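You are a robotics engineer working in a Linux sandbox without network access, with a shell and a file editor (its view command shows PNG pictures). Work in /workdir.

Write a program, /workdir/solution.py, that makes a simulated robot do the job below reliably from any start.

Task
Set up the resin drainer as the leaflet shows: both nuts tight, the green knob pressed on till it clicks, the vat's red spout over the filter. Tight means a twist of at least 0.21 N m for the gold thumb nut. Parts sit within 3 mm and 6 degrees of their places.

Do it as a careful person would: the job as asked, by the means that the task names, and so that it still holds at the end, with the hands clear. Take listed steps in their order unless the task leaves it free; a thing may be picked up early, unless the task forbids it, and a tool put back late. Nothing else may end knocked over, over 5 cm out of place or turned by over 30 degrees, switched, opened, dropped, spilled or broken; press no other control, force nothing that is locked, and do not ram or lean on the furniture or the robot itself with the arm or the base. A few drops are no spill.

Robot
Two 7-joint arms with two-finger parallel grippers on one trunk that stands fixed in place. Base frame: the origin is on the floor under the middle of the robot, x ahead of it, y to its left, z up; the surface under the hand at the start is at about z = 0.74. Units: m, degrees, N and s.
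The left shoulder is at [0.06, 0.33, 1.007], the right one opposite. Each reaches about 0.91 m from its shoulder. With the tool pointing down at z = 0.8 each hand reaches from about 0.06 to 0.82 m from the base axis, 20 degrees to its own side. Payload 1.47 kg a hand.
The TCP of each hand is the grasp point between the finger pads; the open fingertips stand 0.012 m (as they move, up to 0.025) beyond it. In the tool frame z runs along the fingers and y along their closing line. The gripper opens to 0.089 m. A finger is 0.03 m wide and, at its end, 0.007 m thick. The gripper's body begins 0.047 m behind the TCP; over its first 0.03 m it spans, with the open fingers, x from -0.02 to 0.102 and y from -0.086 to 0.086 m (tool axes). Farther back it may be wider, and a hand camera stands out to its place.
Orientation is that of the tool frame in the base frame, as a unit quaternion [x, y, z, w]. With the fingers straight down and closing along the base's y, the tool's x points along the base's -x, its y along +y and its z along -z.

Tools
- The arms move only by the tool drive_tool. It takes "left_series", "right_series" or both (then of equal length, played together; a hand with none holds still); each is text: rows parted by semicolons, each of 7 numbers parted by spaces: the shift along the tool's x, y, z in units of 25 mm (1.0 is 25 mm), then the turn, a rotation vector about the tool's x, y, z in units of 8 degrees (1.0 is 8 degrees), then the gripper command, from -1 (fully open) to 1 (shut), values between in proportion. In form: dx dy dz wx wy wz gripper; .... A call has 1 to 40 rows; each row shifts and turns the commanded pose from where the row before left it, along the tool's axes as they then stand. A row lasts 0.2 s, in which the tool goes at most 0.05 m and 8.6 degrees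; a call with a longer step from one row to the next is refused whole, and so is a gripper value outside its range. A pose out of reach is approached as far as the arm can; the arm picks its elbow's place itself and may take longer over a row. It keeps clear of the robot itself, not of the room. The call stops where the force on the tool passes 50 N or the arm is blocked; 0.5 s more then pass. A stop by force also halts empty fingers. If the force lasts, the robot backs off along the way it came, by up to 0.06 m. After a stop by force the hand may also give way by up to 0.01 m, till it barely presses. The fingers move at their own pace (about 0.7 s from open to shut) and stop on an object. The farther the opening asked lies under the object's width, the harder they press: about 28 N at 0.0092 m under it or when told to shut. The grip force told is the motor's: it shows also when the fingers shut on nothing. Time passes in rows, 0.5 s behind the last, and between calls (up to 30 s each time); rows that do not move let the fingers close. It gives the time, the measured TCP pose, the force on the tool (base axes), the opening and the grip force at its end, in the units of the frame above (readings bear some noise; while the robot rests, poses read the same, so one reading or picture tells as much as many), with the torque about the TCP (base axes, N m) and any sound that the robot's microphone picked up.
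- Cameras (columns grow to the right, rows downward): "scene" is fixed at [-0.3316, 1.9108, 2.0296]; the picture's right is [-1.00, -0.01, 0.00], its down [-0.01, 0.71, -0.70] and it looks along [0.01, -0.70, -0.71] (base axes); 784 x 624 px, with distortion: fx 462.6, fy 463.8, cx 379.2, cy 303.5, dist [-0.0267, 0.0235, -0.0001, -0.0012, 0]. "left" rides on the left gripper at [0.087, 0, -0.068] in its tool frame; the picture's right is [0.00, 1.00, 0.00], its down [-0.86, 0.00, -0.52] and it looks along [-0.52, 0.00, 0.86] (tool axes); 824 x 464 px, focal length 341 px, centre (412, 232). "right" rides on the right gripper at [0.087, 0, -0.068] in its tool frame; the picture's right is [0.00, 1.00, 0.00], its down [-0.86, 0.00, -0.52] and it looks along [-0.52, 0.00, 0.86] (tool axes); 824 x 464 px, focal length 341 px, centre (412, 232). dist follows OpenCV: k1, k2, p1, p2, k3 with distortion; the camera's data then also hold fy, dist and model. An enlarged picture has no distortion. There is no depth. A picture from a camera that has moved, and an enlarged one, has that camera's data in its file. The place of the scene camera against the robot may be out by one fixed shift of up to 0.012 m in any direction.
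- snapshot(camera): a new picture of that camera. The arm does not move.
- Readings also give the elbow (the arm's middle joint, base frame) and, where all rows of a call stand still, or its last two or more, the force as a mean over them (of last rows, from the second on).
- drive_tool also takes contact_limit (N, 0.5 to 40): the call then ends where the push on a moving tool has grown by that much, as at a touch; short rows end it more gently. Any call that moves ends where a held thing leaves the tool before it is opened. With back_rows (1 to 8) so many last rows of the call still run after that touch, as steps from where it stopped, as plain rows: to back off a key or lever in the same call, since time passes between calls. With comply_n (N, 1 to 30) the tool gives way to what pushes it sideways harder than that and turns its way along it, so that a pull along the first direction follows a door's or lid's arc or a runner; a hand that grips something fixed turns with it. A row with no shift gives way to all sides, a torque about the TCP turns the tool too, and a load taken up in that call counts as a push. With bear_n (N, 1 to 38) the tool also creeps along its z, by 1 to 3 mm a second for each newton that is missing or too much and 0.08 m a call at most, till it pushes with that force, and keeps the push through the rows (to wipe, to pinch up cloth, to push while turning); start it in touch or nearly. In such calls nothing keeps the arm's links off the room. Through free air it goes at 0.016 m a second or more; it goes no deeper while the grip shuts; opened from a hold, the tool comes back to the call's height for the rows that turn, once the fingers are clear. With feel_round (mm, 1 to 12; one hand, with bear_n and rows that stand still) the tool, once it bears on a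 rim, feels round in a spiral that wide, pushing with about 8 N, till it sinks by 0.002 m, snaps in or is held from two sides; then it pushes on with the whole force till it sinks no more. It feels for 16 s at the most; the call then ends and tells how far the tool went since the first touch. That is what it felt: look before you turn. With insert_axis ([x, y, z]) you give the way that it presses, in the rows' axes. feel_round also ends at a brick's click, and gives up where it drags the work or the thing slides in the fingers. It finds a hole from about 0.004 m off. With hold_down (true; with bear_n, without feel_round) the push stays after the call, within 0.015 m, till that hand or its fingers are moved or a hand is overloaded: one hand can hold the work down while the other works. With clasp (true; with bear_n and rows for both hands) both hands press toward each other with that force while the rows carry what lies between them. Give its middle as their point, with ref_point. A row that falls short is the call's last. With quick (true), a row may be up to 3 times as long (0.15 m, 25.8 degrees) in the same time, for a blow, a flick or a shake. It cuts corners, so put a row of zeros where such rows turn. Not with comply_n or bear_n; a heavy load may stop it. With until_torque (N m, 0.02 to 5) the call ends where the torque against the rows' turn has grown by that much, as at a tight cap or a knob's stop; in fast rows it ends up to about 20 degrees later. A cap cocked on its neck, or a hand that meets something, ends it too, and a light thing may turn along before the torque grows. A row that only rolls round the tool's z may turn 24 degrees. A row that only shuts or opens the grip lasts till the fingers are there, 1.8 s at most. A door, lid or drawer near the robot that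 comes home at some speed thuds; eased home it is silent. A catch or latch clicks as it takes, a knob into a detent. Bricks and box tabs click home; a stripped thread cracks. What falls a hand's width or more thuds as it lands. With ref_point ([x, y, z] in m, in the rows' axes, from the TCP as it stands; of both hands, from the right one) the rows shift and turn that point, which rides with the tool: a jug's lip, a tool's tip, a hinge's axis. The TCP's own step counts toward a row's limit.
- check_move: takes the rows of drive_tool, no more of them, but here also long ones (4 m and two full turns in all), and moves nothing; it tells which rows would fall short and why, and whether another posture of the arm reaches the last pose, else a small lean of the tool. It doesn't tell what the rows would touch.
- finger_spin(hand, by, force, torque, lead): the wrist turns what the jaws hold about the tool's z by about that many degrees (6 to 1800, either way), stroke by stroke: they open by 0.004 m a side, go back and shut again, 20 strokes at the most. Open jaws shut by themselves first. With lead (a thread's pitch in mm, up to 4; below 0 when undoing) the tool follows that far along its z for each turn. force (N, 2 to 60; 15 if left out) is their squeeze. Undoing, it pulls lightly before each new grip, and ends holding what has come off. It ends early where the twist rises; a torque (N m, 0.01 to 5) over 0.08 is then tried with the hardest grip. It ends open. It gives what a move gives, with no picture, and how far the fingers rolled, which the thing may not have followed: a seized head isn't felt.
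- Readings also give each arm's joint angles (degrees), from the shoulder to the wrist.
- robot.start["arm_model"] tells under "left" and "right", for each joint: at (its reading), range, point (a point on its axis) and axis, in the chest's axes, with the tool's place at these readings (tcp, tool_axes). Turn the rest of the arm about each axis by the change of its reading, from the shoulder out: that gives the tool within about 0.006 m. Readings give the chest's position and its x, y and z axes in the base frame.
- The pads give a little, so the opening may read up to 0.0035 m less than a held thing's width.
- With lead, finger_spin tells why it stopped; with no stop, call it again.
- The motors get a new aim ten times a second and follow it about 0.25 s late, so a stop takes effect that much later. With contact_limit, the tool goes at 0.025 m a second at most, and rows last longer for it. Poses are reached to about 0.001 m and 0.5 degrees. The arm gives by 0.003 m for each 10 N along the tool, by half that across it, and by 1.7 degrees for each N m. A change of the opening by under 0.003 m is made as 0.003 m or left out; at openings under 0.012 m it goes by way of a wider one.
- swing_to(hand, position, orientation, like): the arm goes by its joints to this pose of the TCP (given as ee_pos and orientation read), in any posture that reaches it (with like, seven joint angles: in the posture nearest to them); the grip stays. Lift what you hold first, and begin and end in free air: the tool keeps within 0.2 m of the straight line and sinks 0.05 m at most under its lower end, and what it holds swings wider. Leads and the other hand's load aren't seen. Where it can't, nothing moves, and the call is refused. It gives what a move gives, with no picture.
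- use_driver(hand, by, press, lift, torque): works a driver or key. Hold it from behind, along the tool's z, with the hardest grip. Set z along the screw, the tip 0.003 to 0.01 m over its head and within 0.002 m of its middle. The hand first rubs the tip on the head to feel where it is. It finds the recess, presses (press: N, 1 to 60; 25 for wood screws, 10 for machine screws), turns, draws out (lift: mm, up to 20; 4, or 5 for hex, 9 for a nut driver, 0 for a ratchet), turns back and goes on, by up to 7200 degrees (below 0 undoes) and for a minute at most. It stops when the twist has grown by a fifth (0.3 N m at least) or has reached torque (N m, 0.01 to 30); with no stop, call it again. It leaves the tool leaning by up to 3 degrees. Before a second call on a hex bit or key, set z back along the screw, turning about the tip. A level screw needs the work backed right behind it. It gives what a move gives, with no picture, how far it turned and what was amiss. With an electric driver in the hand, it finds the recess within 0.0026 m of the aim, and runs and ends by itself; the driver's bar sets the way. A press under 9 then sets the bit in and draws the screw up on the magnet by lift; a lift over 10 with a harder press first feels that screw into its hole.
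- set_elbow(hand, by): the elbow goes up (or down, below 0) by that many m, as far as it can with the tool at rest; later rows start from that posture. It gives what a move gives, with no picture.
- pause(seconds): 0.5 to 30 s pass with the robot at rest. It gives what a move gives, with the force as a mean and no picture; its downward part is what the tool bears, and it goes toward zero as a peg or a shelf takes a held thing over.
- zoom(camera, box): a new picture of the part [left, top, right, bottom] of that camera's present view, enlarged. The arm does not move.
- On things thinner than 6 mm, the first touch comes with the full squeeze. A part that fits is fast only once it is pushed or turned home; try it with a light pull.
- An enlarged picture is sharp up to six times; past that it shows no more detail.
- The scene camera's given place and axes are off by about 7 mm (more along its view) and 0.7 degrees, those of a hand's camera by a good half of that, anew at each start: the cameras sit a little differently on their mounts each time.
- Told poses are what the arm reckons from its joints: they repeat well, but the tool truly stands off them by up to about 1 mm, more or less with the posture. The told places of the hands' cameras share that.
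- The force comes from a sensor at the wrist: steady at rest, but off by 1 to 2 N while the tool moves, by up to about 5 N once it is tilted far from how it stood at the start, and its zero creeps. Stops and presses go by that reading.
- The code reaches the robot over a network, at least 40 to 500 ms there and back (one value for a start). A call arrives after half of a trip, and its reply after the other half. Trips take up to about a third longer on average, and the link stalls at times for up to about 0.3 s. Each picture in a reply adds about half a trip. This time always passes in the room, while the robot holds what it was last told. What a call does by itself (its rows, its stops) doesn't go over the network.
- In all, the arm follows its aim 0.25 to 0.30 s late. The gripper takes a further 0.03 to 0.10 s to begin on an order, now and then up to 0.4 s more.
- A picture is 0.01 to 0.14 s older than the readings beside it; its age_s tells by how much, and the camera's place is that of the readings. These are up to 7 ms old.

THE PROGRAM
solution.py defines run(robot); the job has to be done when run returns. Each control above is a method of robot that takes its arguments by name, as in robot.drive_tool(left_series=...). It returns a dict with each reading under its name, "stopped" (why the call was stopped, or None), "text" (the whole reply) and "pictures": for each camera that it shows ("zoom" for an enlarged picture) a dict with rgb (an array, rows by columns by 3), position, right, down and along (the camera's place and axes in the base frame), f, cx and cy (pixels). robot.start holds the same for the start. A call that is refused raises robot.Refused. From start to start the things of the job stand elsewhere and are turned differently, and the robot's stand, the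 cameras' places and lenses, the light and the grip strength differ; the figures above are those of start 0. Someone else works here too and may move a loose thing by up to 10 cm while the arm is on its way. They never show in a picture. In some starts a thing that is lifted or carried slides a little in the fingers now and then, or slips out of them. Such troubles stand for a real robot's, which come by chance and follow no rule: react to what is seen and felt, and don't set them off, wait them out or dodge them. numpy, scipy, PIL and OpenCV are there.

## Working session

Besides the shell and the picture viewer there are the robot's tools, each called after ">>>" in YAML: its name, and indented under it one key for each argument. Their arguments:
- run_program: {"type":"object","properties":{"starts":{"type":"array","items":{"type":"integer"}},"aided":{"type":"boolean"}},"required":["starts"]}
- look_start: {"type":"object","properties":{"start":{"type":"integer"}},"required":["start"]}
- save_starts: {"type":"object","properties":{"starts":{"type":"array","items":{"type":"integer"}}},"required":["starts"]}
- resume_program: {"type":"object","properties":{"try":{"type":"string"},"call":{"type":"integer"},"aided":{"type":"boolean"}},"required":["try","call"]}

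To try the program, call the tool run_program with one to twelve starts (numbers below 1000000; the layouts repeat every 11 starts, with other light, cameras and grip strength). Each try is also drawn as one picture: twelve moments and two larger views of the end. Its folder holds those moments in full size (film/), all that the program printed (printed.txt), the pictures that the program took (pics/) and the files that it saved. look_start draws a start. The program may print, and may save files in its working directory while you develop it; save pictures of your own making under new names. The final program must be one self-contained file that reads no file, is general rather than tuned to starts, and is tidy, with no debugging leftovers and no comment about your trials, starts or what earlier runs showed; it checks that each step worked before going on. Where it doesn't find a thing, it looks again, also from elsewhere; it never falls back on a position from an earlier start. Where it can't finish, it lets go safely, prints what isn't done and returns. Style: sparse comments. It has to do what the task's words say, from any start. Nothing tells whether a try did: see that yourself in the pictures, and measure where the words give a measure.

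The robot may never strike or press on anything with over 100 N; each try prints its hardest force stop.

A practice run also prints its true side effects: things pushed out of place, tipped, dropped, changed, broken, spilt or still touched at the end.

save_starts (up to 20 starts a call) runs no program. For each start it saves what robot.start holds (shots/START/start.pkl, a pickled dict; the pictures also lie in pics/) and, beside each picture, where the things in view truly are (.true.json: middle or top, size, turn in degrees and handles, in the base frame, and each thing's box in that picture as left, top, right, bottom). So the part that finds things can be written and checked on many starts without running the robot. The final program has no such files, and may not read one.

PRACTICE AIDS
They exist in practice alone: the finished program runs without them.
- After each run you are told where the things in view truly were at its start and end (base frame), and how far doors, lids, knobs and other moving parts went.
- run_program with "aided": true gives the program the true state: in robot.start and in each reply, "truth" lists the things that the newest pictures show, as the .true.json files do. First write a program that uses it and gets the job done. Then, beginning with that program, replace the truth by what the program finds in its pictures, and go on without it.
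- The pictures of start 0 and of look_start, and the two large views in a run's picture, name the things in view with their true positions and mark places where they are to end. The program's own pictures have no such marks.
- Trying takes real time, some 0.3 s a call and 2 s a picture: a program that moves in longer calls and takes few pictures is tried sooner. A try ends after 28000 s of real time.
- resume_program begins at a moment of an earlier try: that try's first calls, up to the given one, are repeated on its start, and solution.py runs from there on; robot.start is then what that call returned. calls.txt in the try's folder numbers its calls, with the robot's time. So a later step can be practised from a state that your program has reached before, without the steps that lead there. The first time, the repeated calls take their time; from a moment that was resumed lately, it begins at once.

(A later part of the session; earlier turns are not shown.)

```bash
cd /workdir && cat src/i_fit.py
```

```text
# ---------------------------------------------------------------- fitting shapes to pictures

UNITS = np.array([0.001] * 3 + [np.pi / 180] * 3)


class Guess:
    """A thing's pose and its slack: mm along, then degrees about, the axes of a frame."""

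    def __init__(self, name, pose, slack, about=None):
        self.name, self.part, self.pose = name, part(name), pose
        about = shift(*pose[:3, 3]) if about is None else about
        self.origin, self.moved = about[:3, 3].copy(), np.zeros(6)
        self.basis = np.kron(np.eye(2), about[:3, :3]) * slack * UNITS
        if self.part.round:
            axis = pose[:3, 2]
            if np.linalg.norm(np.cross(axis, self.origin - pose[:3, 3])) < 0.005:
                self.basis[3:] -= np.outer(axis, axis) @ self.basis[3:]
        self.outlines = []

    def nudge(self, step):
        move = self.basis @ step
        self.pose = shift(*self.origin) @ twist(move) @ shift(*-self.origin) @ self.pose
        self.origin, self.moved = self.origin + move[:3], self.moved + step

    def trace(self, views, others):
        mesh, colours = self.part.mesh, self.part.colours * (self.name in BRIGHT)
        outlines = (Outline(view, mesh, self.pose, others, colours=colours) for view in views if view.faces(mesh, self.pose))
        self.outlines = [outline for outline in outlines if len(outline.local) >= 8]

    def search(self):
        """Try a grid over the three freedoms that show most, and go to where the edges lie best."""
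        if not self.outlines:
            return
        lever = np.hstack([np.ones(3), np.full(3, 0.7 * self.part.mesh.radius)])
        for outline in self.outlines:
            outline.scan(self.pose, 3 * np.linalg.norm(self.basis * lever[:, None], 2))
        slopes = [outline.jacobian(self.origin) @ self.basis for outline in self.outlines]
        stacked = np.concatenate(slopes)
        gains, ways = np.linalg.svd(stacked / np.sqrt(len(stacked)), full_matrices=False)[1:]
        pitch = max(1.0, (np.prod(np.maximum(5 * gains[:3], 1.5)) / 6000) ** (1 / 3))
        ticks = [np.arange(-int(2.5 * gain / pitch), int(2.5 * gain / pitch) + 1) * pitch / max(gain, 1e-6)
                 for gain in gains[:3]]
        steps = np.stack(np.meshgrid(*ticks), -1).reshape(-1, 3) @ ways[:3]
        total, skip = np.zeros(len(steps)), len(stacked) // 900 + 1
        for outline, slope in zip(self.outlines, slopes):
            merit = cv2.GaussianBlur(outline.merit()[::skip], (9, 1), 0.6 * pitch)
            at = np.clip(steps @ slope[::skip].T + outline.pixels + 0.5, 0, 2 * outline.pixels).astype(np.int32)
            total += merit[np.arange(len(merit)), at].sum(1)
        self.nudge(steps[(total * skip / len(stacked) - 0.004 * ((steps + self.moved) ** 2).sum(1)).argmax()])

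    def edges(self):
        """For each outline point: how far off the nearest edge lies (1 is the tolerance), and its weight."""
        found = [np.zeros((2, 0))]
        for outline in self.outlines:
            outline.scan(self.pose, 0.002)
            offset, weight = outline.nearest()
            found.append([np.abs(offset) / (1.0 + 0.0006 * outline.scale), weight])
        return np.hstack(found)

    def support(self):
        """The share of the visible outline that lies on edges."""
        off, weight = self.edges()
        return weight[off < 1].sum() / max(len(off), 1)

    def evidence(self):
        """Outline points that lie on edges, less those that don't: for choosing between poses."""
        off, weight = self.edges()
        return (weight * np.exp(-1.5 * off ** 2) - 0.4).sum()


def settle(guesses, reaches, lenses=()):
    """Least squares on the edges, for the guesses and for the mounts of the lenses."""
    mount_slack = np.array([4, 4, 4, 0.5, 0.5, 0.5]) * UNITS
    size = 6 * (len(guesses) + len(lenses))
    for reach in reaches:
        rows, offsets, weights, noises = [np.zeros((0, size))], [[]], [[]], [[]]
        for k, guess in enumerate(guesses):
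            for outline in guess.outlines:
                outline.scan(guess.pose, reach)
                offset, weight = outline.nearest()
                row = np.zeros((len(offset), size // 6, 6))
                row[:, k] = outline.jacobian(guess.origin) @ guess.basis
                if outline.view.lens in lenses:
                    camera = outline.view.camera
                    row[:, len(guesses) + lenses.index(outline.view.lens)] = (
                        -outline.jacobian(camera[:3, 3]) @ np.kron(np.eye(2), camera[:3, :3]) * mount_slack)
                rows.append(row.reshape(-1, size))
                offsets.append(offset)
                weights.append(weight * min(0.5, np.sqrt(12 / len(offset))))
                noises.append(np.hypot(0.4, max(0.0003, reach / 8) * outline.scale))
        rows, offsets, weights, noises = (np.concatenate(v) for v in (rows, offsets, weights, noises))
        rows, offsets = rows / noises[:, None], offsets / noises
        moved = np.concatenate([guess.moved for guess in guesses] + [
            np.concatenate([lens.mount[:3, 3], turn_between(np.eye(4), lens.mount)]) / mount_slack for lens in lenses])
        step = np.zeros(size)
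        for _ in range(4):
            weighted = rows.T * (weights / (1 + (offsets - rows @ step) ** 2 / 3) ** 1.5)
            step = np.linalg.solve(weighted @ rows + np.eye(size), weighted @ offsets - moved)
        for k, guess in enumerate(guesses):
            guess.nudge(step[6 * k:6 * k + 6])
        for lens, change in zip(lenses, step.reshape(-1, 6)[len(guesses):]):
            lens.mount = lens.mount @ twist(change * mount_slack)


def fit(guess, views, others, first=0.002):
    guess.trace(views, others)
    guess.search()
    guess.trace(views, others)
    settle([guess], (first, 0.002, 0.0015))
    return guess


def tint(name, pose, views, others):
    """Of the thing's visible surface: the shares in its own colours and in the bench's, and its size in points."""
    thing, own, bench = part(name), [[]], [[]]
    for view in views:
        points = apply(pose, thing.skin[((view.eye(pose) - thing.skin) * thing.facing).sum(1) > 0.3 * np.linalg.norm(view.eye(pose))])
        uv, depth = view.project(points)
        uv = uv[view.inside(uv, 1) & (depth > 0.03) & ~view.hidden(points, others)]
        where = tuple(uv.round().astype(int).T[::-1])
        own.append(view.colour(thing.colours, where))
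        bench.append(view.colour(("bench",), where))
    own, bench = np.concatenate(own), np.concatenate(bench)
    return (own.mean(), bench.mean(), len(own)) if len(own) else (0.0, 0.0, 0)


def spout_shows(pose, views, others):
    """Whether there is red where the vat, lying so, has its spout: from 0 to 1."""
    points = apply(pose, SPOUT + np.mgrid[-0.009:0.009:5j, -0.003:0.003:3j, 0:0:1j].reshape(3, -1).T)
    red = [0.0]
    for view in views:
        uv = view.project(points)[0]
        uv = uv[view.inside(uv, 1) & ~view.hidden(points, others + [(PARTS["vat"].mesh, pose)])]
        if len(uv) > 5:
            red.append(view.colour(("red", "pink", "orange"), tuple(uv.round().astype(int).T[::-1])).mean())
    return min(1.0, 2 * max(red))


# ---------------------------------------------------------------- finding things by their colour

CORNER, CELL, CELLS = np.array([0.1, -0.9]), 0.005, (210, 360)


class Ballot:
    """The pictures' votes on where in space a colour is, known things left out. For a shiny thing edges vote, too."""

    def __init__(self, views, colours, known, shiny=False):
        self.views, self.sheets = views, []
        for view in views:
            valid = 1 - view.cover(view.screens, view.arm)
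            for name, pose in known.items():
                if view.faces(part(name).mesh, pose):
                    cover = view.cover([(part(name).mesh, pose)])
                    valid *= 1 - cover * (1 if name == "leaflet" else view.colour(part(name).colours))
            vote = 0.65 * view.colour(colours) + 0.35 * (1 - view.colour(("bench",))) * (colours != ("bench",))
            if shiny:
                steep = np.linalg.norm(cv2.morphologyEx(view.tone, cv2.MORPH_GRADIENT, np.ones((3, 3), np.uint8)), axis=2)
                vote = np.maximum(vote, cv2.GaussianBlur(np.clip(steep / 0.7 - 0.6, 0, 1), (0, 0), 3))
            self.sheets.append(np.dstack([vote * valid, valid]))

    def level(self, z):
        votes = sum(view.plan(sheet, z, CORNER, CELL, CELLS) for view, sheet in zip(self.views, self.sheets))
        return (votes[..., 0] / (votes[..., 1] + 0.4)).astype(np.float32)

    def candidates(self, name, rest, allowed, count):
        """The places where the thing's shape, resting so, holds most votes: (score, pose)."""
        thing = part(name)
        points = apply(rest, thing.mesh.points)
        low, high, upright = points[:, 2].min(), points[:, 2].max(), abs(rest[2, 2]) > 0.999
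        if kind(name) == "post" and upright:
            low = 0.84 * high  # below that its sides mirror the bench
        layers = int(np.clip((high - low) / 0.012, 2, 5))
        heights = low + (np.arange(layers) + 0.5) / layers * (high - low)
        half = int(np.hypot(*points[:, :2].T).max() / CELL) + 5
        grid = np.mgrid[-half:half + 1, -half:half + 1].reshape(2, -1).T * CELL
        solid = Obstacle(thing.solids, rest)
        gaps = np.array([solid.gaps(np.column_stack([grid, np.full(len(grid), z), np.zeros(len(grid))])[:, None])
                         for z in heights]).reshape(layers, 2 * half + 1, -1)
        body = (gaps < 0.001).astype(np.float32)
        around = cv2.floodFill((gaps.min(0) < 0.004).astype(np.uint8), None, (0, 0), 2)[1] == 2
        halo = around & (gaps.min(0) < 0.018)
        kernels = (body / body.sum() - halo / halo.sum() / layers).astype(np.float32)
        levels = [self.level(BENCH + z) for z in heights]
        yaws = [0] if thing.round and upright else np.arange(0, 360, 7.5 if half > 20 else 15)
        scores = np.array([allowed * sum(
            cv2.filter2D(level, -1, cv2.warpAffine(kernel, cv2.getRotationMatrix2D((half, half), yaw, 1), kernel.shape))
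            for level, kernel in zip(levels, kernels)) for yaw in yaws])
        found = []
        for _ in range(count):
            k, i, j = np.unravel_index(scores.argmax(), scores.shape)
            found.append((scores[k, i, j], shift(*CORNER + np.array([i, j]) * CELL, BENCH) @ rot_z(yaws[k]) @ rest))
            near = max(4, half // 3)
            scores[np.abs(wrap(np.array(yaws) - yaws[k])) < 50, max(i - near, 0):i + near, max(j - near, 0):j + near] = 0
        return found

    def tumbles(self, name, cells, count):
        """Poses over the cells, however turned, in which the thing's skin lies on its colour in the pictures."""
        mesh, rng = part(name).mesh, np.random.default_rng(0)
        maps = [np.log(cv2.GaussianBlur(sheet[..., 0] + 0.18 * (1 - sheet[..., 1]) + 0.1, (0, 0), 1.0) / 0.35)
                for sheet in self.sheets]

        def votes(points, normals=None):
            total = 0.0
            for view, image in zip(self.views, maps):
                uv, depth = view.project(points)
                at = np.clip(uv + 0.5, 0, view.size - 1).astype(int)
                area = 1 if normals is None else np.abs(normals @ unit(points[:, 0] - view.camera[:3, 3])[..., None])[..., 0]
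                total = total + area * image[at[..., 1], at[..., 0]] * (view.inside(uv) & (depth > 0.03))
            return total

        grid = np.concatenate([loop(cells, BENCH + z) for z in np.arange(0.005, 0.25, 0.008)])
        odds = votes(grid)
        odds = np.exp(2.5 * np.minimum(odds - np.sort(odds)[-min(60, len(odds))], 0))
        skin, size = part(name).skin[::2] - mesh.middle, 2400
        turns = Rotation.random(size, random_state=0).as_matrix()
        centres = grid[rng.choice(len(grid), size, p=odds / odds.sum())]
        centres = centres - 0.6 * np.einsum("nij,nj->ni", turns, skin[rng.integers(len(skin), size=size)])
        scores = np.full(size, -np.inf)
        for step in range(70):
            stride = np.exp(rng.uniform(np.log(0.0006), np.log(0.012), (len(scores), 1)))
            turned = Rotation.from_rotvec(rng.normal(size=centres.shape) * 1.5 * stride / mesh.radius).as_matrix() @ turns
            moved = centres + rng.normal(size=centres.shape) * stride
            points = skin @ turned.transpose(0, 2, 1)
            moved[:, 2] = np.maximum(moved[:, 2], BENCH - points[..., 2].min(1))
            new = votes(points + moved[:, None], part(name).facing[::2] @ turned.transpose(0, 2, 1)).mean(1)
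            better = new > scores
            turns[better], centres[better], scores[better] = turned[better], moved[better], new[better]
            keep = np.argsort(-scores)[:max(400, int(0.94 * len(scores)))]
            turns, centres, scores = turns[keep], centres[keep], scores[keep]
        found = []
        for centre, turn in zip(centres, turns):
            pose = frame(centre, turn) @ shift(*-mesh.middle)
            if len(found) < count and not any(alike_within(name, pose, known, 0.3 * mesh.radius) for known in found):
                found.append(pose)
        return found
```

```bash
cd /workdir && cat src/j_world.py
```

```text
# ---------------------------------------------------------------- what stands where

SEARCH_ORDER = ("leaflet", "cradle", "base", "block", "vat", "post1", "post2", "scraper", "funnel", "knob", "cap",
                "filter", "spindle", "roll", "bottle", "nut1", "nut2")
STEADY, REVERSIBLE = ("cap", "knob", "nut", "vat"), ("cap", "knob", "nut", "post", "spindle")
ASKEW = 0.08
IN_BLOCK = {"post": [mm(*at, 6) for at in BLOCK_HOLES], "scraper": [mm(104, -26, 6)]}


class World:
    """poses: the things that are not in a hand. on: what carries them. lost: where a missing thing last was.

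    fallen: the kinds of part that were dropped. askew: whether a part leans or lies on something.
    unsure: whether a thing may lie the other way round."""

    def __init__(self):
        self.poses, self.on, self.lost, self.unsure, self.askew = {}, {}, {}, {}, {}
        self.placed, self.fallen = set(), set()
        self.low, self.high = np.array([0.22, -0.55]), np.array([1.015, 0.5])

    def room(self):
        """The bench, the walls behind and beside it, and space for what is not found yet."""
        solids = [box(840, 1700, 700, 740, (620, 0)), box(100, 2000, 0, 2000, (self.high[0] * 1000 + 50, 0)),
                  box(2000, 100, 0, 2000, (600, self.low[1] * 1000 - 50))]
        if "leaflet" not in self.poses:
            solids.append(box(300, 800, 700, 1020, (900, -400)))
        if not self.poses:
            solids.append(box(820, 1500, 700, 950, (620, 0)))
        return solids + [(pose @ at, size) for name, pose in self.lost.items() if pose is not None
                         for at, size in part(name).solids]

    def bodies(self, *without):
        return [(part(name).mesh, pose) for name, pose in self.poses.items() if name not in without]

    def loose(self):
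        return [name for name in self.poses if name in SEATS and name not in self.placed]

    def seat(self, name):
        parent = SEATS[name].parent
        return (self.poses[parent] if parent in self.placed or parent == "base" else self.seat(parent)) @ SEATS[name].at

    def entry(self, name):
        """The pose to lower a part to, so that it meets the mouth of its seat."""
        seat, depth = self.seat(name), SEATS[name].depth
        if name == "vat":
            return seat @ mm(0, 3.5)
        if name == "cradle":
            a, b = (apply(self.poses[post], STUD[None])[0] for post in ("post1", "post2"))
            return shift(*(a + b)[:2] / 2, seat[2, 3]) @ rot_z(np.degrees(np.arctan2(*(b - a)[1::-1])))
        if kind(name) == "nut":
            return shift(*apply(self.poses["post" + name[-1]], STUD[None])[0, :2], seat[2, 3] + THREAD)
        return shift(*(seat @ shift(0, 0, depth))[:2, 3], seat[2, 3]) @ rot_z(heading(self.poses["base"]))

    def under(self, name):
        """What a part rests on, from the base up."""
        if name == "base":
            return []
        posts = ["post1", "post2"] if name == "cradle" else ["post" + name[-1]] if kind(name) == "nut" else []
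        return self.under(SEATS[name].parent)[:1 if kind(name) in ("nut", "vat") else 3] + [SEATS[name].parent] + posts

    def sits(self, name):
        off = inverse(self.seat(name)) @ self.poses[name]
        highest = 0.0035 + THREAD * (kind(name) == "nut")
        return np.linalg.norm(off[:2, 3]) < 0.005 and -0.004 < off[2, 3] < highest and lean(off) < 6

    def move(self, name, pose):
        change = pose @ inverse(self.poses[name])
        for rider in [rider for rider, carrier in self.on.items() if carrier == name]:
            self.move(rider, change @ self.poses[rider])
        self.poses[name] = pose

    def take(self, name):
        for table in (self.on, self.unsure, self.askew):
            table.pop(name, None)
        self.placed.discard(name)
        return self.poses.pop(name, None)

    def lose(self, name, pose):
        for rider in [rider for rider, carrier in self.on.items() if carrier == name]:
            self.lose(rider, self.poses[rider])
        self.take(name)
        self.lost[name] = pose

    def drop(self, name, pose):
        self.lose(name, pose)
        self.fallen.add(kind(name))

    def swap(self, a, b):
        for table in (self.poses, self.on, self.lost, self.unsure, self.askew):
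            table.update({{a: b, b: a}[name]: table.pop(name) for name in {a, b} if name in table})

    def measure_bench(self, views):
        green = cv2.morphologyEx((Ballot(views, ("bench",), {}).level(BENCH) > 0.3).astype(np.uint8),
                                 cv2.MORPH_OPEN, np.ones((3, 3), np.uint8))
        labels, stats = cv2.connectedComponentsWithStats(green)[1:3]
        top = labels == 1 + stats[1:, cv2.CC_STAT_AREA].argmax()
        rows, columns = np.flatnonzero(top.sum(1) > 30), np.flatnonzero(top.sum(0) > 30)
        self.low, self.high = (CORNER + np.array([rows[k], columns[k]]) * CELL for k in (0, -1))

    def judge(self, guess, views):
        """How well the fitted thing explains the pictures: about 1 if it is there, under 0.5 if not."""
        others = self.bodies(guess.name)
        own, bench, seen = tint(guess.name, guess.pose, views, others)
        if kind(guess.name) == "post":
            return (guess.support() + 0.2 - bench * (0.2 if lean(guess.pose) > 10 else 0.1)) * min(1.0, seen / 16)
        score = (guess.support() + 0.2) * min(1.0, 0.3 + 1.4 * own) * (1 - bench) * min(1.0, seen / 12)
        return score * (0.75 + 0.25 * spout_shows(guess.pose, views, others)) if guess.name == "vat" else score

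    def overlaps(self, name, pose, among):
        balls = skin_balls(name, pose)[:, None]
        return any((Obstacle(part(known).solids, self.poses[known]).gaps(balls) < -0.005).mean() > 0.1 for known in among)

    def borne(self, name, pose):
        """Whether the part, lying so, would rest on the bench or touch a known thing."""
        balls = skin_balls(name, pose)[None]
        gaps = [Obstacle(part(known).solids, at).gaps(balls)[0] for known, at in self.poses.items()]
        return span(name, pose)[0] > BENCH - 0.004 and min(span(name, pose)[0] - BENCH, *gaps) < 0.006

    def taken(self, name, pose):
        return any(kind(known) == kind(name) and apart(at, pose) < 0.015 for known, at in self.poses.items())

    def guesses(self, name, views, near, anyhow):
        """Groups of places to try a thing at, the likeliest first: (what would carry it, handicap, guesses)."""
        thing, last = part(name), self.lost.get(name)
        parent = SEATS[name].parent if name in SEATS else None
        if last is not None and (parent in self.placed or parent == "base" and parent in self.poses):
            seats = shift(0, 0, np.linspace(0, THREAD, 3 if kind(name) == "nut" else 1)) @ self.seat(name)
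            yield parent, 0.0, [Guess(name, seat, (2, 2, 2, 1.5, 1.5, 2), seat) for seat in seats]
        if kind(name) in IN_BLOCK and "block" in self.poses:
            places = [self.poses["block"] @ turn @ at for turn in rot_z([0, 180]) for at in IN_BLOCK[kind(name)]]
            yield "block", 0.0, [Guess(name, pose, (1.5, 1.5, 0, 1.5, 1.5, 2), pose) for pose in places]
        cells = CORNER + np.stack(np.mgrid[:CELLS[0], :CELLS[1]], -1) * CELL
        allowed = ((cells > self.low) & (cells < self.high - 0.01)).all(2)
        if near is not None:
            allowed &= np.linalg.norm(cells - near[:2], axis=2) < 0.16
        ballot, slack = Ballot(views, thing.colours, self.poses, kind(name) == "post"), max(6, 90 * thing.mesh.radius)
        for k, rest in enumerate(thing.rests):
            places = [pose for score, pose in ballot.candidates(name, rest, allowed, 8) if score > 0.07]
            if last is not None and np.allclose(last[2], (shift(0, 0, BENCH) @ rest)[2], atol=0.001):
                places.insert(0, last)
            if name == "vat" or kind(name) == "post" and k == 0:
                places = [pose @ rot_z(turn) for pose in places[:4] for turn in ((0, 180) if name == "vat" else (0, 22, 45, 67))]
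            handicap = 0.03 if anyhow or kind(name) in self.fallen else 0.3 if kind(name) in STEADY else 0.06
            yield None, handicap * (k > 0), [Guess(name, pose, (slack, slack, 0, 0, 0, 4), shift(*middle(name, pose)))
                                             for pose in places if not self.overlaps(name, pose, self.poses)]
        if anyhow and parent and allowed.any():
            yield None, ASKEW, self.tumble(name, views, ballot.tumbles(name, cells[allowed], 10) + [last] * (last is not None))

    def tumble(self, name, views, places):
        """A guess for a part that may lie anyhow, if any: the best fit from the places and from poses round the best."""
        mesh, rng, found = part(name).mesh, np.random.default_rng(0), []
        arms = [np.linalg.norm(np.cross(mesh.points - mesh.middle, axis), axis=1).max() for axis in (X, Y, Z)]
        slack = np.concatenate([[3, 3, 3], np.degrees(0.003 / np.array(arms))])
        twins = [known for known in self.poses if kind(known) == kind(name)]
        places = places + [flipped(name, pose) for pose in places if kind(name) in REVERSIBLE]
        for count in range(len(places) + 30):
            if count < len(places):
                guess = Guess(name, places[count], slack, places[count] @ shift(*mesh.middle))
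            elif found and found[0][0] < 1.05:
                guess = Guess(name, found[0][1], slack, found[0][1] @ shift(*mesh.middle))
                guess.nudge(rng.normal(size=6) * rng.uniform(0.5, 2.5))
                guess.moved[:] = 0
            else:
                break
            pose = fit(guess, views, self.bodies(), 0.004).pose
            if self.borne(name, pose) and not self.overlaps(name, pose, twins):
                found = sorted(found + [(self.judge(guess, views), pose)], key=lambda entry: -entry[0])
        return [Guess(name, pose, slack / 2, pose @ shift(*mesh.middle)) for _, pose in found[:1]]

    def find(self, name, views, near=None, enough=0.6, anyhow=False):
        """Look for a thing anywhere on the bench, or round near; with anyhow, also askew. Notes its pose if found."""
        self.take(name)
        best, found, others = enough, None, self.bodies()
        tumbled = anyhow or kind(name) in self.fallen
        for carrier, handicap, group in self.guesses(name, views, near, anyhow):
            for guess in group:
                if best < 0.97 or anyhow:
                    score = self.judge(fit(guess, views, others, 0.004), views) - handicap
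                    if score > best and not (carrier and self.taken(name, guess.pose)):
                        best, found = score, (guess.pose, carrier, handicap == ASKEW)
            if best > (0.97 if tumbled else 0.85) and not anyhow:
                break
        if not found:
            return 0.0
        self.poses[name], self.on[name], self.askew[name] = found
        self.lost.pop(name, None)
        self.unsure[name] = (tumbled or lean(found[0]) > 10) and kind(name) in REVERSIBLE and not self.on[name]
        self.turn_round(name, views)
        if self.on[name] not in (None, "block") and self.sits(name):
            self.placed.add(name)
        return best

    def turn_round(self, name, views):
        """Check which way round a part lies that has tumbled. Tells whether it was taken the wrong way."""
        pose = self.poses[name]
        if not self.unsure.get(name) or span(name, flipped(name, pose))[0] < BENCH - 0.003:
            return False
        same, turned = (fit(Guess(name, at, (3, 3, 0, 0, 0, 2), shift(*middle(name, at))), views, self.bodies(name))
                        for at in (pose, flipped(name, pose)))
        if turned.evidence() > same.evidence() + 4:
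            self.poses[name] = turned.pose
        return self.poses[name] is not pose

    def follow(self, name, views, keep=False):
        """Find a thing anew that may have left its place, and tell whether it has.

        With keep, it stays where it was unless it is seen better elsewhere."""
        old, carrier = self.poses[name], self.on.get(name)
        stays = Guess(name, old, (0, 0, 0, 0, 0, 0))
        stays.trace(views, self.bodies(name))
        score = self.judge(stays, views)
        if self.find(name, views, middle(name, old), max(0.8, score + 0.05)):
            new, self.poses[name] = self.poses[name], old
            moved = not alike_within(name, old, new, 0.006)
            self.move(name, new if moved else old)
            return moved
        if keep or score > 0.75:
            self.poses[name], self.on[name] = old, carrier
            return False
        self.lose(name, old)
        return True

    def refit(self, name, views, slack=None):
        """Fit a known thing anew. Tells how well it fits: 0 if it is not there, None if too little of it shows."""
        pose, others = self.poses[name], self.bodies(name)
        if name in self.placed:
            pose = pose if slack or kind(name) in ("nut", "knob") else self.seat(name)
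            guess = Guess(name, pose, slack or SEATS[name].play, pose)
        elif self.on.get(name) == "block":
            guess = Guess(name, pose, slack or (1, 1, 0, 1, 1, 1.5), pose)
        else:
            turn = min(4.0, 0.15 / part(name).mesh.radius)
            guess = Guess(name, pose, slack or (2.5, 2.5, 0, 0, 0, turn), shift(*middle(name, pose)))
        fit(guess, views, others)
        own, bench, seen = tint(name, guess.pose, views, others)
        if sum(len(outline.local) for outline in guess.outlines) < 25:
            return None
        support = guess.support()
        coloured = seen < 8 or kind(name) == "post" or (bench < 0.35 and (own > 0.25 or support > 0.7))
        if support < 0.33 or not coloured:
            return 0.0
        self.move(name, guess.pose)
        return support

    def gone(self, name, views):
        """Whether neither its colour nor its outline shows where the thing should be."""
        pose, others = self.poses[name], self.bodies(name)
        own, bench, seen = tint(name, pose, views, others)
        if seen < 15 or not (own < 0.1 if name in BRIGHT else kind(name) != "post" and bench > 0.5):
            return False
        return bench > 0.7 or fit(Guess(name, pose, (0.7, 0.7, 0.3, 0, 0, 0)), views, others).support() < 0.6

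    @staticmethod
    def finger_guess(views):
        """The open fingers, which stand out where the brightest of several pictures is taken."""
        first, brightest = views[0], np.max([view.rgb for view in views], axis=(0, 3))
        dark = np.percentile(brightest[380:], 15)
        flat = np.clip((brightest - dark) * 2 + 120, 120, 220).astype(np.uint8)
        view = View(dict(first.picture, rgb=np.dstack([flat] * 3)), first.lens, first.tool, WIDEST, first.arm[:0])
        view.screens = []
        for slack in (6, 3, 0.5):
            guess = fit(Guess("fingers", view.tool, (slack, slack, slack, 0, 0, 0), view.tool), [view], [], 0.003)
            view.lens.mount = inverse(view.told) @ view.tool @ inverse(guess.pose) @ view.camera
        guess = Guess("fingers", view.tool, (0.15, 0.15, 0.15, 0, 0, 0), view.tool)
        guess.trace([view], [])
        return guess

    def calibrate(self, views, fingers, names):
        """Fit a camera's mount to its own fingers and to the things that it saw from several sides."""
        guesses = [Guess(name, self.poses[name], (4, 4, 0, 0, 0, 2)) for name in names]
        for reaches in ((0.005, 0.004, 0.003), (0.002, 0.002, 0.0015)):
            for guess in guesses:
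                guess.trace(views, self.bodies(guess.name))
            settle(guesses + [fingers], reaches, [views[0].lens])

    def survey(self, views):
        groups = [[view for view in views if view.lens is lens] for lens in {view.lens: 0 for view in views}]
        fingers = [self.finger_guess(group) for group in groups]
        self.measure_bench(views)
        for names, enough in ((SEARCH_ORDER[:5], 0.3), (SEARCH_ORDER, 0.6)):
            for name in names:
                self.find(name, views, enough=0.3 if name == "leaflet" else enough)
            for group, guess in zip(groups, fingers):
                self.calibrate(group, guess, [name for name in SEARCH_ORDER[1:5] if name in self.poses])
        self.lost = {name: None for name in SEARCH_ORDER[1:] if name not in self.poses}
        for name in self.loose():
            if lean(self.poses[name]) > 10:
                self.lose(name, self.poses[name])
```

```bash
cd /workdir && cat src/e_view.py src/h_rig.py; cat dev/debug.py dev/ed.py
```

```text
# ---------------------------------------------------------------- pictures and edge fitting

# Each colour is a stretch in (log R/G, log B/G), counted from the bench's green.
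HUES = {"bench": ((-0.08, -0.04), (0.05, 0.04)), "blue": ((0.08, 0.38), (-0.2, 0.9)),
        "lime": ((-0.05, -0.38), (-0.12, -0.9)), "pink": ((0.58, 0.24), (0.95, 0.38)),
        "red": ((0.88, 0.11), (1.5, 0.05)), "orange": ((0.8, -0.1), (0.95, -0.7)),
        "yellow": ((0.5, -0.4), (0.48, -1.2)), "wood": ((0.44, -0.07), (0.58, -0.2)),
        "grey": ((0.26, 0.2), (0.4, 0.08)), "cream": ((0.33, 0.04), (0.38, -0.04))}


def hue_table():
    grid = np.stack(np.meshgrid(*[np.arange(-100, 100) / 50] * 2, indexing="ij"), -1)
    likeness = {}
    for name, ends in HUES.items():
        a, b = np.array(ends)
        share = np.clip((grid - a) @ (b - a) / ((b - a) ** 2).sum(), 0, 1)[..., None]
        likeness[name] = np.exp(-np.linalg.norm(grid - a - share * (b - a), axis=-1) / 0.03)
    total = sum(likeness.values())
    return {name: (value / total).astype(np.float32).ravel() for name, value in likeness.items()}


HUE_TABLE = hue_table()


class Lens:
    """What is learnt about a hand camera: how it truly sits, and how it renders the bench."""

    def __init__(self):
        self.mount, self.green = np.eye(4), None


class View:
    """One picture of a hand camera."""

    def __init__(self, picture, lens, tool, opening, arm):
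        self.lens, self.tool, self.arm = lens, tool, arm
        self.told = frame(picture["position"], Rotation.from_matrix(np.column_stack(
            [picture["right"], picture["down"], picture["along"]])).as_matrix())
        self.f, self.centre = picture["f"], np.array([picture["cx"], picture["cy"]]) - 0.5
        self.picture, self.rgb = picture, picture["rgb"]
        self.size = np.array(self.rgb.shape[1::-1])
        smooth = cv2.GaussianBlur(self.rgb.astype(np.float32), (0, 0), 0.8)
        tone = np.sqrt(smooth + 8.0)
        self.tone = 2.0 * tone - 1.3 * tone.mean(2, keepdims=True)
        self.screens = [(finger_mesh(opening, 1.5), tool)]
        logs = np.log(cv2.GaussianBlur(smooth, (0, 0), 0.8) + 6.0)
        if lens.green is None:
            uv = self.project(np.mgrid[0.25:1:40j, -0.45:0.45:40j, BENCH:BENCH:1j].reshape(3, -1).T)[0]
            seen = logs[tuple(uv[self.inside(uv)].astype(int).T[::-1])]
            greenness = seen[:, 1] - seen[:, 0]
            lens.green = np.median(seen[greenness > np.percentile(greenness, 50)], axis=0)
        logs -= lens.green
        cell = np.clip((logs[..., ::2] - logs[..., 1:2]) * 50 + 100.5, 0, 199).astype(np.uint16)
        self.hue, self.light = cell[..., 0] * 200 + cell[..., 1], logs[..., 1].astype(np.float16)

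    @property
    def camera(self):
        return self.told @ self.lens.mount

    def colour(self, names, where=...):
        """How much each pixel looks like one of the colours."""
        hue, light = self.hue[where], self.light[where].astype(np.float32)
        likeness = [HUE_TABLE[name][hue] for name in names if name in HUES]
        if "black" in names:
            likeness.append(np.clip((-0.55 - light) / 0.2, 0, 1) * (1 - HUE_TABLE["bench"][hue]))
        if "white" in names:
            likeness.append(np.clip((light + 0.25) / 0.2, 0, 1) * HUE_TABLE["grey"][hue] + HUE_TABLE["cream"][hue])
        return np.minimum(sum(likeness), 1)

    def project(self, points):
        camera = self.camera
        local = (points - camera[:3, 3]) @ camera[:3, :3]
        return self.f * local[..., :2] / np.maximum(local[..., 2:], 1e-3) + self.centre, local[..., 2]

    def inside(self, uv, border=0):
        return ((uv >= border) & (uv <= self.size - 1 - border)).all(-1)

    def faces(self, mesh, pose):
        uv, depth = self.project(apply(pose, mesh.points))
        return (depth > 0.03).any() and (uv.max(0) > 0).all() and (uv.min(0) < self.size).all()

    def eye(self, pose):
        return (inverse(pose) @ self.camera)[:3, 3]

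    def shaded(self, points, balls):
        """Which points (rows) lie behind which balls (columns)."""
        eye = self.camera[:3, 3]
        rays, centres = points - eye, balls[:, :3] - eye
        along = unit(rays) @ centres.T
        return (((centres ** 2).sum(1) - along ** 2 < balls[:, 3] ** 2) & (along > -balls[:, 3])
                & (along - balls[:, 3] < np.linalg.norm(rays, axis=1)[:, None]))

    def hidden(self, points, bodies):
        """Which points lie behind the robot or one of the (mesh, pose) bodies."""
        uv, depth = self.project(points)
        out, bodies = self.shaded(points, self.arm).any(1), self.screens + bodies
        bounds = np.array([[*apply(pose, mesh.middle[None])[0], mesh.radius] for mesh, pose in bodies])
        for k in np.flatnonzero(self.shaded(points, bounds).any(0)):
            mesh, pose = bodies[k]
            t, z = self.project(apply(pose, mesh.facing(self.eye(pose))[0]))
            t, z = t[z.min(1) > 0.005], z[z.min(1) > 0.005]
            if not len(t):
                continue
            near = np.flatnonzero(~out & ((uv >= t.min((0, 1))) & (uv <= t.max((0, 1)))).all(1))
            corners = np.concatenate([t, np.ones((len(t), 3, 1))], 2)
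            flat = np.abs(np.linalg.det(corners)) < 1e-3
            if not len(near) or flat.all():
                continue
            weights = np.linalg.inv(corners[~flat]).transpose(2, 1, 0).astype(np.float32)
            w = np.column_stack([uv[near], np.ones(len(near))]).astype(np.float32) @ weights
            i, j = np.nonzero(w.min(0) >= 0)
            nearness = (w[:, i, j].T / z[~flat][j]).sum(1)
            out[near[i[nearness * (depth[near[i]] - 0.002) > 1]]] = True
        return out

    def cover(self, bodies, balls=()):
        """A mask of the bodies and balls, a little wide."""
        mask = np.zeros(self.hue.shape, np.uint8)
        for mesh, pose in bodies:
            t, z = self.project(apply(pose, mesh.facing(self.eye(pose))[0]))
            for corners in t[z.min(1) > 0.005].round().astype(np.int32):
                cv2.fillConvexPoly(mask, corners, 1)
        for ball in balls:
            uv, depth = self.project(ball[:3])
            if depth > ball[3]:
                cv2.circle(mask, (int(uv[0]), int(uv[1])), int(1.2 * self.f * ball[3] / depth), 1, -1)
        return cv2.dilate(mask, np.ones((7, 7), np.uint8)).astype(np.float32)

    def plan(self, image, z, corner, cell, shape):
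        """The image as it lies on the level z: rows along x, columns along y."""
        camera = self.camera
        lens = np.array([[self.f, 0, self.centre[0]], [0, self.f, self.centre[1]], [0, 0, 1]])
        warp = lens @ camera[:3, :3].T @ np.column_stack([Y * cell, X * cell, [*corner, z] - camera[:3, 3]])
        ahead = warp[2, 0] * np.arange(shape[1]) + warp[2, 1] * np.arange(shape[0])[:, None] + warp[2, 2] > 0.03
        flat = cv2.warpPerspective(image, warp, shape[::-1], flags=cv2.INTER_LINEAR | cv2.WARP_INVERSE_MAP)
        return flat * ahead[..., None]

    def sample(self, image, uv):
        uv = uv.astype(np.float32)
        return cv2.remap(image, uv[..., 0], uv[..., 1], cv2.INTER_LINEAR, borderMode=cv2.BORDER_REPLICATE)


class Outline:
    """Points on the edges that a body shows in a view, and the contrast met across each.

    With colours, an edge counts only if one of them lies beside it."""

    def __init__(self, view, mesh, pose, others, count=900, colours=()):
        self.view, self.colours = view, colours
        shown = mesh.facing(view.eye(pose))[1]
        uv, depth = view.project(apply(pose, mesh.edges[shown]))
        length = np.linalg.norm(uv[:, 1] - uv[:, 0], axis=1) * (depth.min(1) > 0.03)
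        total = np.concatenate([[0], np.cumsum(length)])
        marks = np.arange(1.0, total[-1], max(3.0, total[-1] / 8000))
        k = np.searchsorted(total, marks) - 1
        share = ((marks - total[k]) / length[k])[:, None]
        local = mesh.edges[shown[k], 0] * (1 - share) + mesh.edges[shown[k], 1] * share
        world = apply(pose, local)
        keep = np.flatnonzero(view.inside(view.project(world)[0], 4))
        keep = keep[::len(keep) // count + 1]
        keep = keep[~view.hidden(world[keep], [(mesh, pose), *others])]
        self.local, self.along = local[keep], unit(uv[k[keep], 1] - uv[k[keep], 0])
        self.across = self.along[:, ::-1] * [1, -1]

    def scan(self, pose, reach):
        """Read the contrast up to reach (m) to both sides of the edges at this pose."""
        view, camera = self.view, self.view.camera
        self.world = apply(pose, self.local)
        uv, depth = view.project(self.world)
        self.scale = view.f / np.maximum(depth, 0.03)
        self.pixels = int(np.clip(reach * np.median(self.scale), 3, 70))
        steps = np.arange(-self.pixels - 1, self.pixels + 2)[:, None]
        line = uv[:, None] + steps * self.across[:, None]
        profile = sum(view.sample(view.tone, line + s * self.along[:, None]) for s in (-1.5, 0, 1.5)) / 3
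        self.contrast = np.linalg.norm(profile[:, 2:] - profile[:, :-2], axis=2) * view.inside(line[:, 1:-1], 1)
        if self.colours and len(line):
            where = np.clip(line[:, 1:-1] + 0.5, 0, view.size - 1).astype(int)
            own = cv2.dilate(view.colour(self.colours, (where[..., 1], where[..., 0])), np.ones((1, 5), np.uint8))
            self.contrast *= np.clip(1 + own - np.median(own.max(1)), 0.02, 1)
        tilt = -(self.across * (uv - view.centre)).sum(1) / view.f
        self.slope = np.column_stack([self.across, tilt]) @ camera[:3, :3].T * self.scale[:, None]

    def jacobian(self, origin):
        """Pixels across each edge per shift and turn of the body about origin."""
        return np.hstack([self.slope, np.cross(self.world - origin, self.slope)])

    def merit(self):
        """How much of an edge there is at each offset."""
        c = self.contrast
        ridge = c - 0.7 * cv2.blur(c, (9, 1))
        return np.sqrt(np.clip(ridge / 1.2, 0, 1)).astype(np.float32)

    def nearest(self):
        """Offset (pixels) of the best edge near each point, and a weight for it."""
        c, rows = self.contrast, np.arange(len(self.contrast))
        offsets = np.arange(1, c.shape[1] - 1) - self.pixels
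        peak = (c[:, 1:-1] >= c[:, :-2]) & (c[:, 1:-1] > c[:, 2:])
        score = peak * np.sqrt(c[:, 1:-1]) * np.exp(-(offsets / self.pixels) ** 2)
        k = score.argmax(1)
        a, b, d = c[rows, k], c[rows, k + 1], c[rows, k + 2]
        found = offsets[k] + np.clip(0.5 * (a - d) / np.minimum(a - 2 * b + d, -1e-6), -0.5, 0.5)
        return found, np.clip((b - 0.2) / 0.5, 0, 1) * peak[rows, k]


# ---------------------------------------------------------------- the robot

class Rig:
    """The robot's calls, in terms of poses."""

    def __init__(self, robot):
        self.robot, self.state = robot, dict(robot.start)
        chest = frame(self.state["chest position"], np.array(self.state["chest axes"]).T)
        self.chain = {hand: Chain(self.state["arm_model"][hand], chest) for hand in HANDS}
        self.lens = {hand: Lens() for hand in HANDS}
        self.asked = {hand: self.opening(hand) for hand in HANDS}
        self.heard, self.last = "", {}

    def call(self, name, **arguments):
        try:
            reply = getattr(self.robot, name)(**arguments)
        except self.robot.Refused as refusal:
            raise Trouble(f"{name} was refused: {refusal}") from None
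        self.state.update(reply)
        self.heard += str(reply.get("heard") or "")
        return reply

    def tool(self, hand):
        return frame(self.state[hand + "_ee_pos"], Rotation.from_quat(self.state[hand + "_orientation"]).as_matrix())

    def joints(self, hand):
        return np.array(self.state[hand + "_joint angles"], float)

    def opening(self, hand):
        return float(self.state[hand + "_opening"])

    def force(self, hand):
        return np.array(self.state[hand + "_ft_force"], float)

    def twist_about(self, hand, centre):
        """The torque on the tool about the upright through a point."""
        return self.state[hand + "_moment"][2] + np.cross(self.tool(hand)[:3, 3] - centre, self.force(hand))[2]

    def clicked(self):
        return "snap" in self.heard or "click" in self.heard

    def balls(self, hand, joints=None, every=1):
        links = self.chain[hand].links(self.joints(hand) if joints is None else joints)
        return np.concatenate([arm_balls(links), carried(links[3], gripper_balls(WIDEST)[::every])])

    def view(self, hand, picture):
        return View(picture, self.lens[hand], self.tool(hand), self.opening(hand), self.balls(other(hand)))

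    def snapshot(self, hand):
        self.last[hand] = self.view(hand, self.call("snapshot", camera=hand)["pictures"][hand])
        return self.last[hand]

    def zoom(self, hand, point, half):
        """An enlarged picture of what lies within half (m) of a point, in the view that the hand has now."""
        last = self.last[hand]
        uv, depth = last.project(apply(last.tool @ inverse(self.tool(hand)), point[None])[0])
        size = np.clip(half * last.f / depth, last.size[1] / 11, last.size[1] / 2) * last.size / last.size[1]
        centre = np.clip(uv, size, last.size - size)
        box = [int(v) for v in (*centre - size, *centre + size)]
        return self.view(hand, self.call("zoom", camera=hand, box=box)["pictures"]["zoom"])

    def rows(self, hand, steps, **options):
        """Play (shift, turn) steps, given along the tool's axes."""
        grip = np.clip(1 - 2 * self.asked[hand] / WIDEST, -1, 1)
        text = ";".join(" ".join(f"{v:.4f}" for v in (*step[:3] / 0.025, *np.degrees(step[3:]) / 8, grip))
                        for step in np.asarray(steps, float))
        return self.call("drive_tool", **{hand + "_series": text}, **options)

    def drive(self, hand, *goals, speed=0.1, rest=0, **options):
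        """Straight lines through the goals."""
        here, steps = self.tool(hand), []
        for goal in goals:
            turn = turn_between(here, goal)
            count = int(max(apart(here, goal) / (0.2 * speed), np.degrees(np.linalg.norm(turn)) / 5)) + 1
            for k in range(count):
                along = blend(here, goal, k / count)[:3, :3].T @ (goal[:3, 3] - here[:3, 3])
                steps.append(np.concatenate([along, turn]) / count)
            here = goal
        steps += [np.zeros(6)] * rest
        for first in range(0, len(steps), 40):
            reply = self.rows(hand, steps[first:first + 40], **options)
            if reply["stopped"]:
                break
        return reply

    def circle(self, hand, centre, degrees, rise, step=None, **options):
        """Turn the tool about the upright through centre. Tells how far it went, and whether it was stopped."""
        start = self.tool(hand)
        upright = lean(start) > 177 and np.linalg.norm(start[:2, 3] - centre[:2]) < 0.003
        count = int(abs(degrees) / (step or (7 if not upright else 13 if options else 22))) + 1
        batch = 10 if options and not upright else 40
        if upright:
            row = np.array([0, 0, -rise, 0, 0, -np.radians(degrees)]) / count
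        else:
            move = inverse(start) @ shift(*centre + Z * rise / count) @ rot_z(degrees / count) @ shift(*-centre) @ start
            row = np.concatenate([move[:3, 3], turn_between(np.eye(4), move)])
        for first in range(0, count, batch):
            stopped = self.rows(hand, [row] * min(batch, count - first), **options)["stopped"]
            if stopped:
                break
        went = heading(self.tool(hand) @ inverse(start))
        return degrees / 2 + wrap(went - degrees / 2), bool(stopped)

    def jaws(self, hand, opening):
        self.asked[hand] = min(opening, WIDEST)
        return self.rows(hand, np.zeros((1, 6)))

    def swing(self, hand, goal, splits=2):
        """To a posture, in legs short enough for the arm to keep to the line in joint space."""
        chain, start = self.chain[hand], self.joints(hand)
        path = chain.tool(start + (goal - start) * np.linspace(0, 1, 21)[:, None])[:, :3, 3]
        line = path[0] + (path[-1] - path[0]) * np.linspace(0, 1, 21)[:, None]
        wide = np.linalg.norm(path - line, axis=1).max() > 0.14 or path[:, 2].min() < min(path[[0, -1], 2]) - 0.03
        if not wide:
            pose = chain.tool(goal)
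            try:
                reply = self.call("swing_to", hand=hand, position=pose[:3, 3].tolist(), like=goal.tolist(),
                                  orientation=Rotation.from_matrix(pose[:3, :3]).as_quat().tolist())
            except Trouble:
                if not splits:
                    raise
            else:
                if reply["stopped"]:
                    raise Trouble(f"the {hand} arm stopped: {reply['stopped']}")
                return
        for posture in ((start + goal) / 2, goal):
            self.swing(hand, posture, splits - (not wide))
import pickle, time, traceback, functools, json
np.set_printoptions(precision=2, suppress=True, linewidth=220)
LOG = open('log.txt', 'a'); D = dict(clock=0, n=0, pic=0, depth=0, job=None, truth=[], t0=time.time())
_print = print
def log(*a): _print(f"{D['clock']:6.1f}", ' ' * D['depth'], *a, file=LOG, flush=True)
def print(*a): log('PRINT', *a); _print(f"{D['clock']:.0f}", *a)
NAMES = {'drainer base':'base','square post':'post','small brown bottle':'bottle','blue funnel':'funnel','pink filter':'filter','yellow cradle':'cradle','small black vat':'vat','orange scraper':'scraper','red bottle top':'cap','wooden spindle':'spindle','short paper roll':'roll','gold thumb nut':'nut','green knob':'knob','wooden parts block':'block','leaflet':'leaflet'}
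def vs_truth(name, pose):
    p = apply(pose, part(name).mesh.points); c = middle(name, pose)
    ts = [t for t in D['truth'] if NAMES.get(t['name']) == kind(name)]
    if not ts: return ''
    t = min(ts, key=lambda t: np.linalg.norm(np.array(t['centre']) - c))
    return f"T{((c - t['centre']) * 1000).round(1)} tilt {lean(pose):.1f}/{t['tilt']}" + ('' if part(name).round else f" yaw {wrap(heading(pose) - t['yaw'], 360 / part(name).symmetry):.1f}")
def dd(a, b, name):
    return f"d{((middle(name, b) - middle(name, a)) * 1000).round(1)} {np.degrees(np.linalg.norm(turn_between(a, b))):.1f}deg"
_call = Rig.call
def call(self, name, **k):
    r = _call(self, name, **k); D['clock'] = r.get('clock', D['clock']); D['n'] += 1
    if 'truth' in r and r.get('pictures'): D['truth'] = r['truth']
    h = k.get('hand') or k.get('camera') or ('left' if 'left_series' in k else 'right')
    if name not in ('snapshot', 'zoom'):
        rows = k.get(h + '_series', '').count(';') + 1; o = {a: b for a, b in k.items() if a in ('contact_limit', 'until_torque')}
        log(f"#{D['n']}", name[:5], h[0], rows if name == 'drive_tool' else '', o or '', 'p', (np.array(r[h + '_ee_pos']) * 1000).round(1), 'F', r[h + '_ft_force'], 'M', r[h + '_moment'], 'w', round(r[h + '_opening'] * 1000, 1), r[h + '_grasp_force'],
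            'q', np.array(r[h + '_joint angles']).round().astype(int).tolist() if name == 'swing_to' or 'until_torque' in k else '', ('STOP ' + r['stopped'][:110]) if r.get('stopped') else '', ('HEARD ' + str(r['heard'])) if r.get('heard') else '')
    return r
Rig.call = call
_view = Rig.view
def view(self, hand, picture):
    v = _view(self, hand, picture); D['pic'] += 1; v.id, v.hand, v.opening, v.call = D['pic'], hand, self.opening(hand), D['n']; return v
Rig.view = view
def keep(v, tag):
    j = D['job']; bodies = j.world.bodies('leaflet') + v.screens[1:]
    im = np.clip(v.rgb * 1.25, 0, 255).astype('u1')
    for i, (m, p) in enumerate(bodies):
        if v.faces(m, p):
            o = Outline(v, m, p, bodies[:i] + bodies[i + 1:], 90)
            for u in v.project(apply(p, o.local))[0]: cv2.circle(im, (int(round(u[0])), int(round(u[1]))), 1, (255, 255, 0) if i >= len(j.world.bodies('leaflet')) else (0, 255, 255), -1)
    cv2.imwrite(f'v{v.id:03d}_{tag}.jpg', im[..., ::-1], [1, 85])
    pickle.dump(dict(call=v.call, told=v.told, f=v.f, centre=v.centre, hand=v.hand, tool=v.tool, opening=v.opening, arm=v.arm, mount=v.lens.mount, green=v.lens.green, poses=dict(j.world.poses), placed=set(j.world.placed), on=dict(j.world.on), low=j.world.low, high=j.world.high,
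                     held=j.held and (j.held.name, j.held.pose, part(j.held.name).grips.index(j.held.grip)), gripped=j.held and j.held.gripped, truth=D['truth'], joints={h: j.rig.joints(h) for h in HANDS}), open(f'v{v.id:03d}.pkl', 'wb'))
def trace(cls, name, before=None, after=None):
    f = getattr(cls, name)
    def g(self, *a, **k):
        if isinstance(self, Worker): D['job'] = self
        if before: log('>', name, before(self, *a, **k)); D['depth'] += 1
        t = time.process_time()
        try: r = f(self, *a, **k)
        finally:
            if before: D['depth'] -= 1
        if after:
            s = after(self, r, *a, **k)
            if s is not None: log('<', name, s, f'[{time.process_time() - t:.0f}s]' if time.process_time() - t > 2 else '')
        return r
    setattr(cls, name, g)
def desc(t): return 'None' if not t else f"{t.name} {t.pick.hand[0]} g{part(t.name).grips.index(t.pick.grip)}({t.pick.grip.tilt}) {t.pick.cost:.1f}+{t.put.cost:.1f}={t.cost:.1f} {sorted(t.blockers) or ''} to {t.goal[:2, 3].round(3)}"
for n in ('install', 'set_aside', 'screw', 'search'): trace(Job, n, lambda s, name, *a, **k: '==== ' + name)
for n in ('press_knob', 'put_away', 'insert', 'set_down', 'finish', 'release', 'abandon'): trace(Job, n, lambda s, *a, **k: '==')
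trace(Job, 'fetch', lambda s, t, *a: desc(t))
trace(Job, 'survey', lambda s: '', lambda s, r: (sorted(s.world.lost), [np.r_[l.mount[:3, 3] * 1000, np.degrees(turn_between(np.eye(4), l.mount))].round(1).tolist() for l in s.rig.lens.values()], s.world.low, s.world.high))
trace(Job, 'lower', None, lambda s, r, goal, *a: f"height {r * 1000:.1f} off {((s.rig.tool(s.held.hand) @ s.held.pose - goal)[:2, 3] * 1000).round(1)}")
trace(Job, 'tighten', None, lambda s, r, *a: r)
trace(Job, 'confirm', None, lambda s, r, hand, name: f"{name} seat {dd(s.world.seat(name), s.world.poses[name], name)}")
trace(Tactics, 'wrench', None, lambda s, r, name: r[0] and (r[0].hand, r[0].grip.tilt, r[1]))
trace(World, 'find', None, lambda s, r, name, *a, **k: f"{name} {r:.2f} " + (f"{middle(name, s.poses[name]).round(3)} on {s.on.get(name)}{' ASKEW' * bool(s.askew.get(name))} {D.pop('jd', '')} {vs_truth(name, s.poses[name])}" if name in s.poses else ''))
trace(Rig, 'circle', None, lambda s, r, h, c, *a, **k: f"{r[0]:.1f} {r[1]} twist {s.twist_about(h, c):.3f}")
_sup = Guess.support; _tint = tint
def support(self, *a): r = _sup(self, *a); D.setdefault('sup', []).append(round(float(r), 2)); D['npts'] = sum(len(o.local) for o in self.outlines); return r
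def tint(*a): D['tint'] = r = _tint(*a); return r
Guess.support = support
_evi = Guess.evidence
def evidence(self): r = _evi(self); D.setdefault('ev', []).append(round(float(r))); return r
Guess.evidence = evidence
trace(World, 'turn_round', None, lambda s, r, name, v: f"{name} FLIP {D['ev'][-2:]} {vs_truth(name, s.poses[name])}" if r else None)
_refit = World.refit
def refit(self, name, views, slack=None):
    a = self.poses[name]; D['sup'] = []; r = _refit(self, name, views, slack)
    if r is not None or slack: log(' refit', f'v{views[0].id}', name, bool(r) if r is not None else r, D['sup'], D.get('npts'), 'tint %.2f %.2f %d' % D['tint'], dd(a, self.poses[name], name), vs_truth(name, self.poses[name]))
    return r
World.refit = refit
_fh = Worker.fit_held
def fit_held(self, views, felt=0.0):
    h = self.held; a = h.pose; g = h.gripped; D['ev'] = []; _fh(self, views, felt); view = views[0]
    log(' held', f'v{view.id}', h.name, [max(D['ev'][:2]), max(D['ev'][2:] or [0])], 'SLID' * (g is not h.gripped), f'felt {felt * 1000:.0f}' if felt else '', dd(a, h.pose, h.name), vs_truth(h.name, view.tool @ h.pose))
Worker.fit_held = fit_held
_pic = Worker.picture
def flush():
    for x in D.get('last') or (): keep(*x)
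    D['last'] = None
def picture(self, hand, close=None, felt=0.0):
    flush(); v = _pic(self, hand, close, felt); D['last'] = [(x, (self.held.name if self.held else 'look') + '_z' * i) for i, x in enumerate(v)]; return v
Worker.picture = picture
_call2 = Rig.call
def call2(self, name, **k):
    flush(); return _call2(self, name, **k)
Rig.call = call2
_run = run
def run(robot):
    try: _run(robot)
    except Exception:
        log(traceback.format_exc()); _print('CRASH', traceback.format_exc()[-300:])
    finally: log('real', round(time.time() - D['t0']), 'cpu', round(time.process_time()), 'calls', D['n'], 'pics', D['pic'])

_gone = World.gone
def gone(self, name, views):
    r = _gone(self, name, views)
    if r or (name in BRIGHT and D['tint'][2] >= 15 and D['tint'][0] < 0.4): log(' GONE' if r else ' faint', f'v{views[0].id}', name, 'tint %.2f %.2f %d' % D['tint'])
    return r
World.gone = gone
_search = Rig.snapshot
def snapshot(self, hand):
    v = _search(self, hand); j = D['job']
    if j.world.lost and j.world.poses: keep(v, 'search')
    return v
Rig.snapshot = snapshot

_route = Planner.route
def route(self, goal, opening, load, seed=0):
    r = _route(self, goal, opening, load, seed)
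    if r is None:
        ends = np.array([self.now, goal]); log('NOROUTE', self.hand, ends.round().tolist(), self.clearance(ends, opening, load) * 1000, self.chain.tool(ends)[:, :3, 3].tolist())
        D['nr'] = D.get('nr', 0) + 1; pickle.dump((self.hand, ends, opening, load, dict(D['job'].world.poses), D['job'].world.room(), self.mate), open(f"noroute{D['nr']}.pkl", 'wb'))
    return r
Planner.route = route

_judge = World.judge; _guesses = World.guesses
def guesses(self, *a):
    D['jd'] = []
    for c, h, g in _guesses(self, *a):
        D['jd'].append(0); yield c, h, g
def judge(self, g, v):
    r = _judge(self, g, v)
    if D.get('jd'): D['jd'][-1] = max(D['jd'][-1], round(float(r), 2))
    return r
World.guesses, World.judge = guesses, judge
def sub(f,a,b,n=1):
    import glob
    f=glob.glob(f'/workdir/src/{f}_*.py')[0]; s=open(f).read(); assert s.count(a)>=1,(f,a); open(f,'w').write(s.replace(a,b,n))
```

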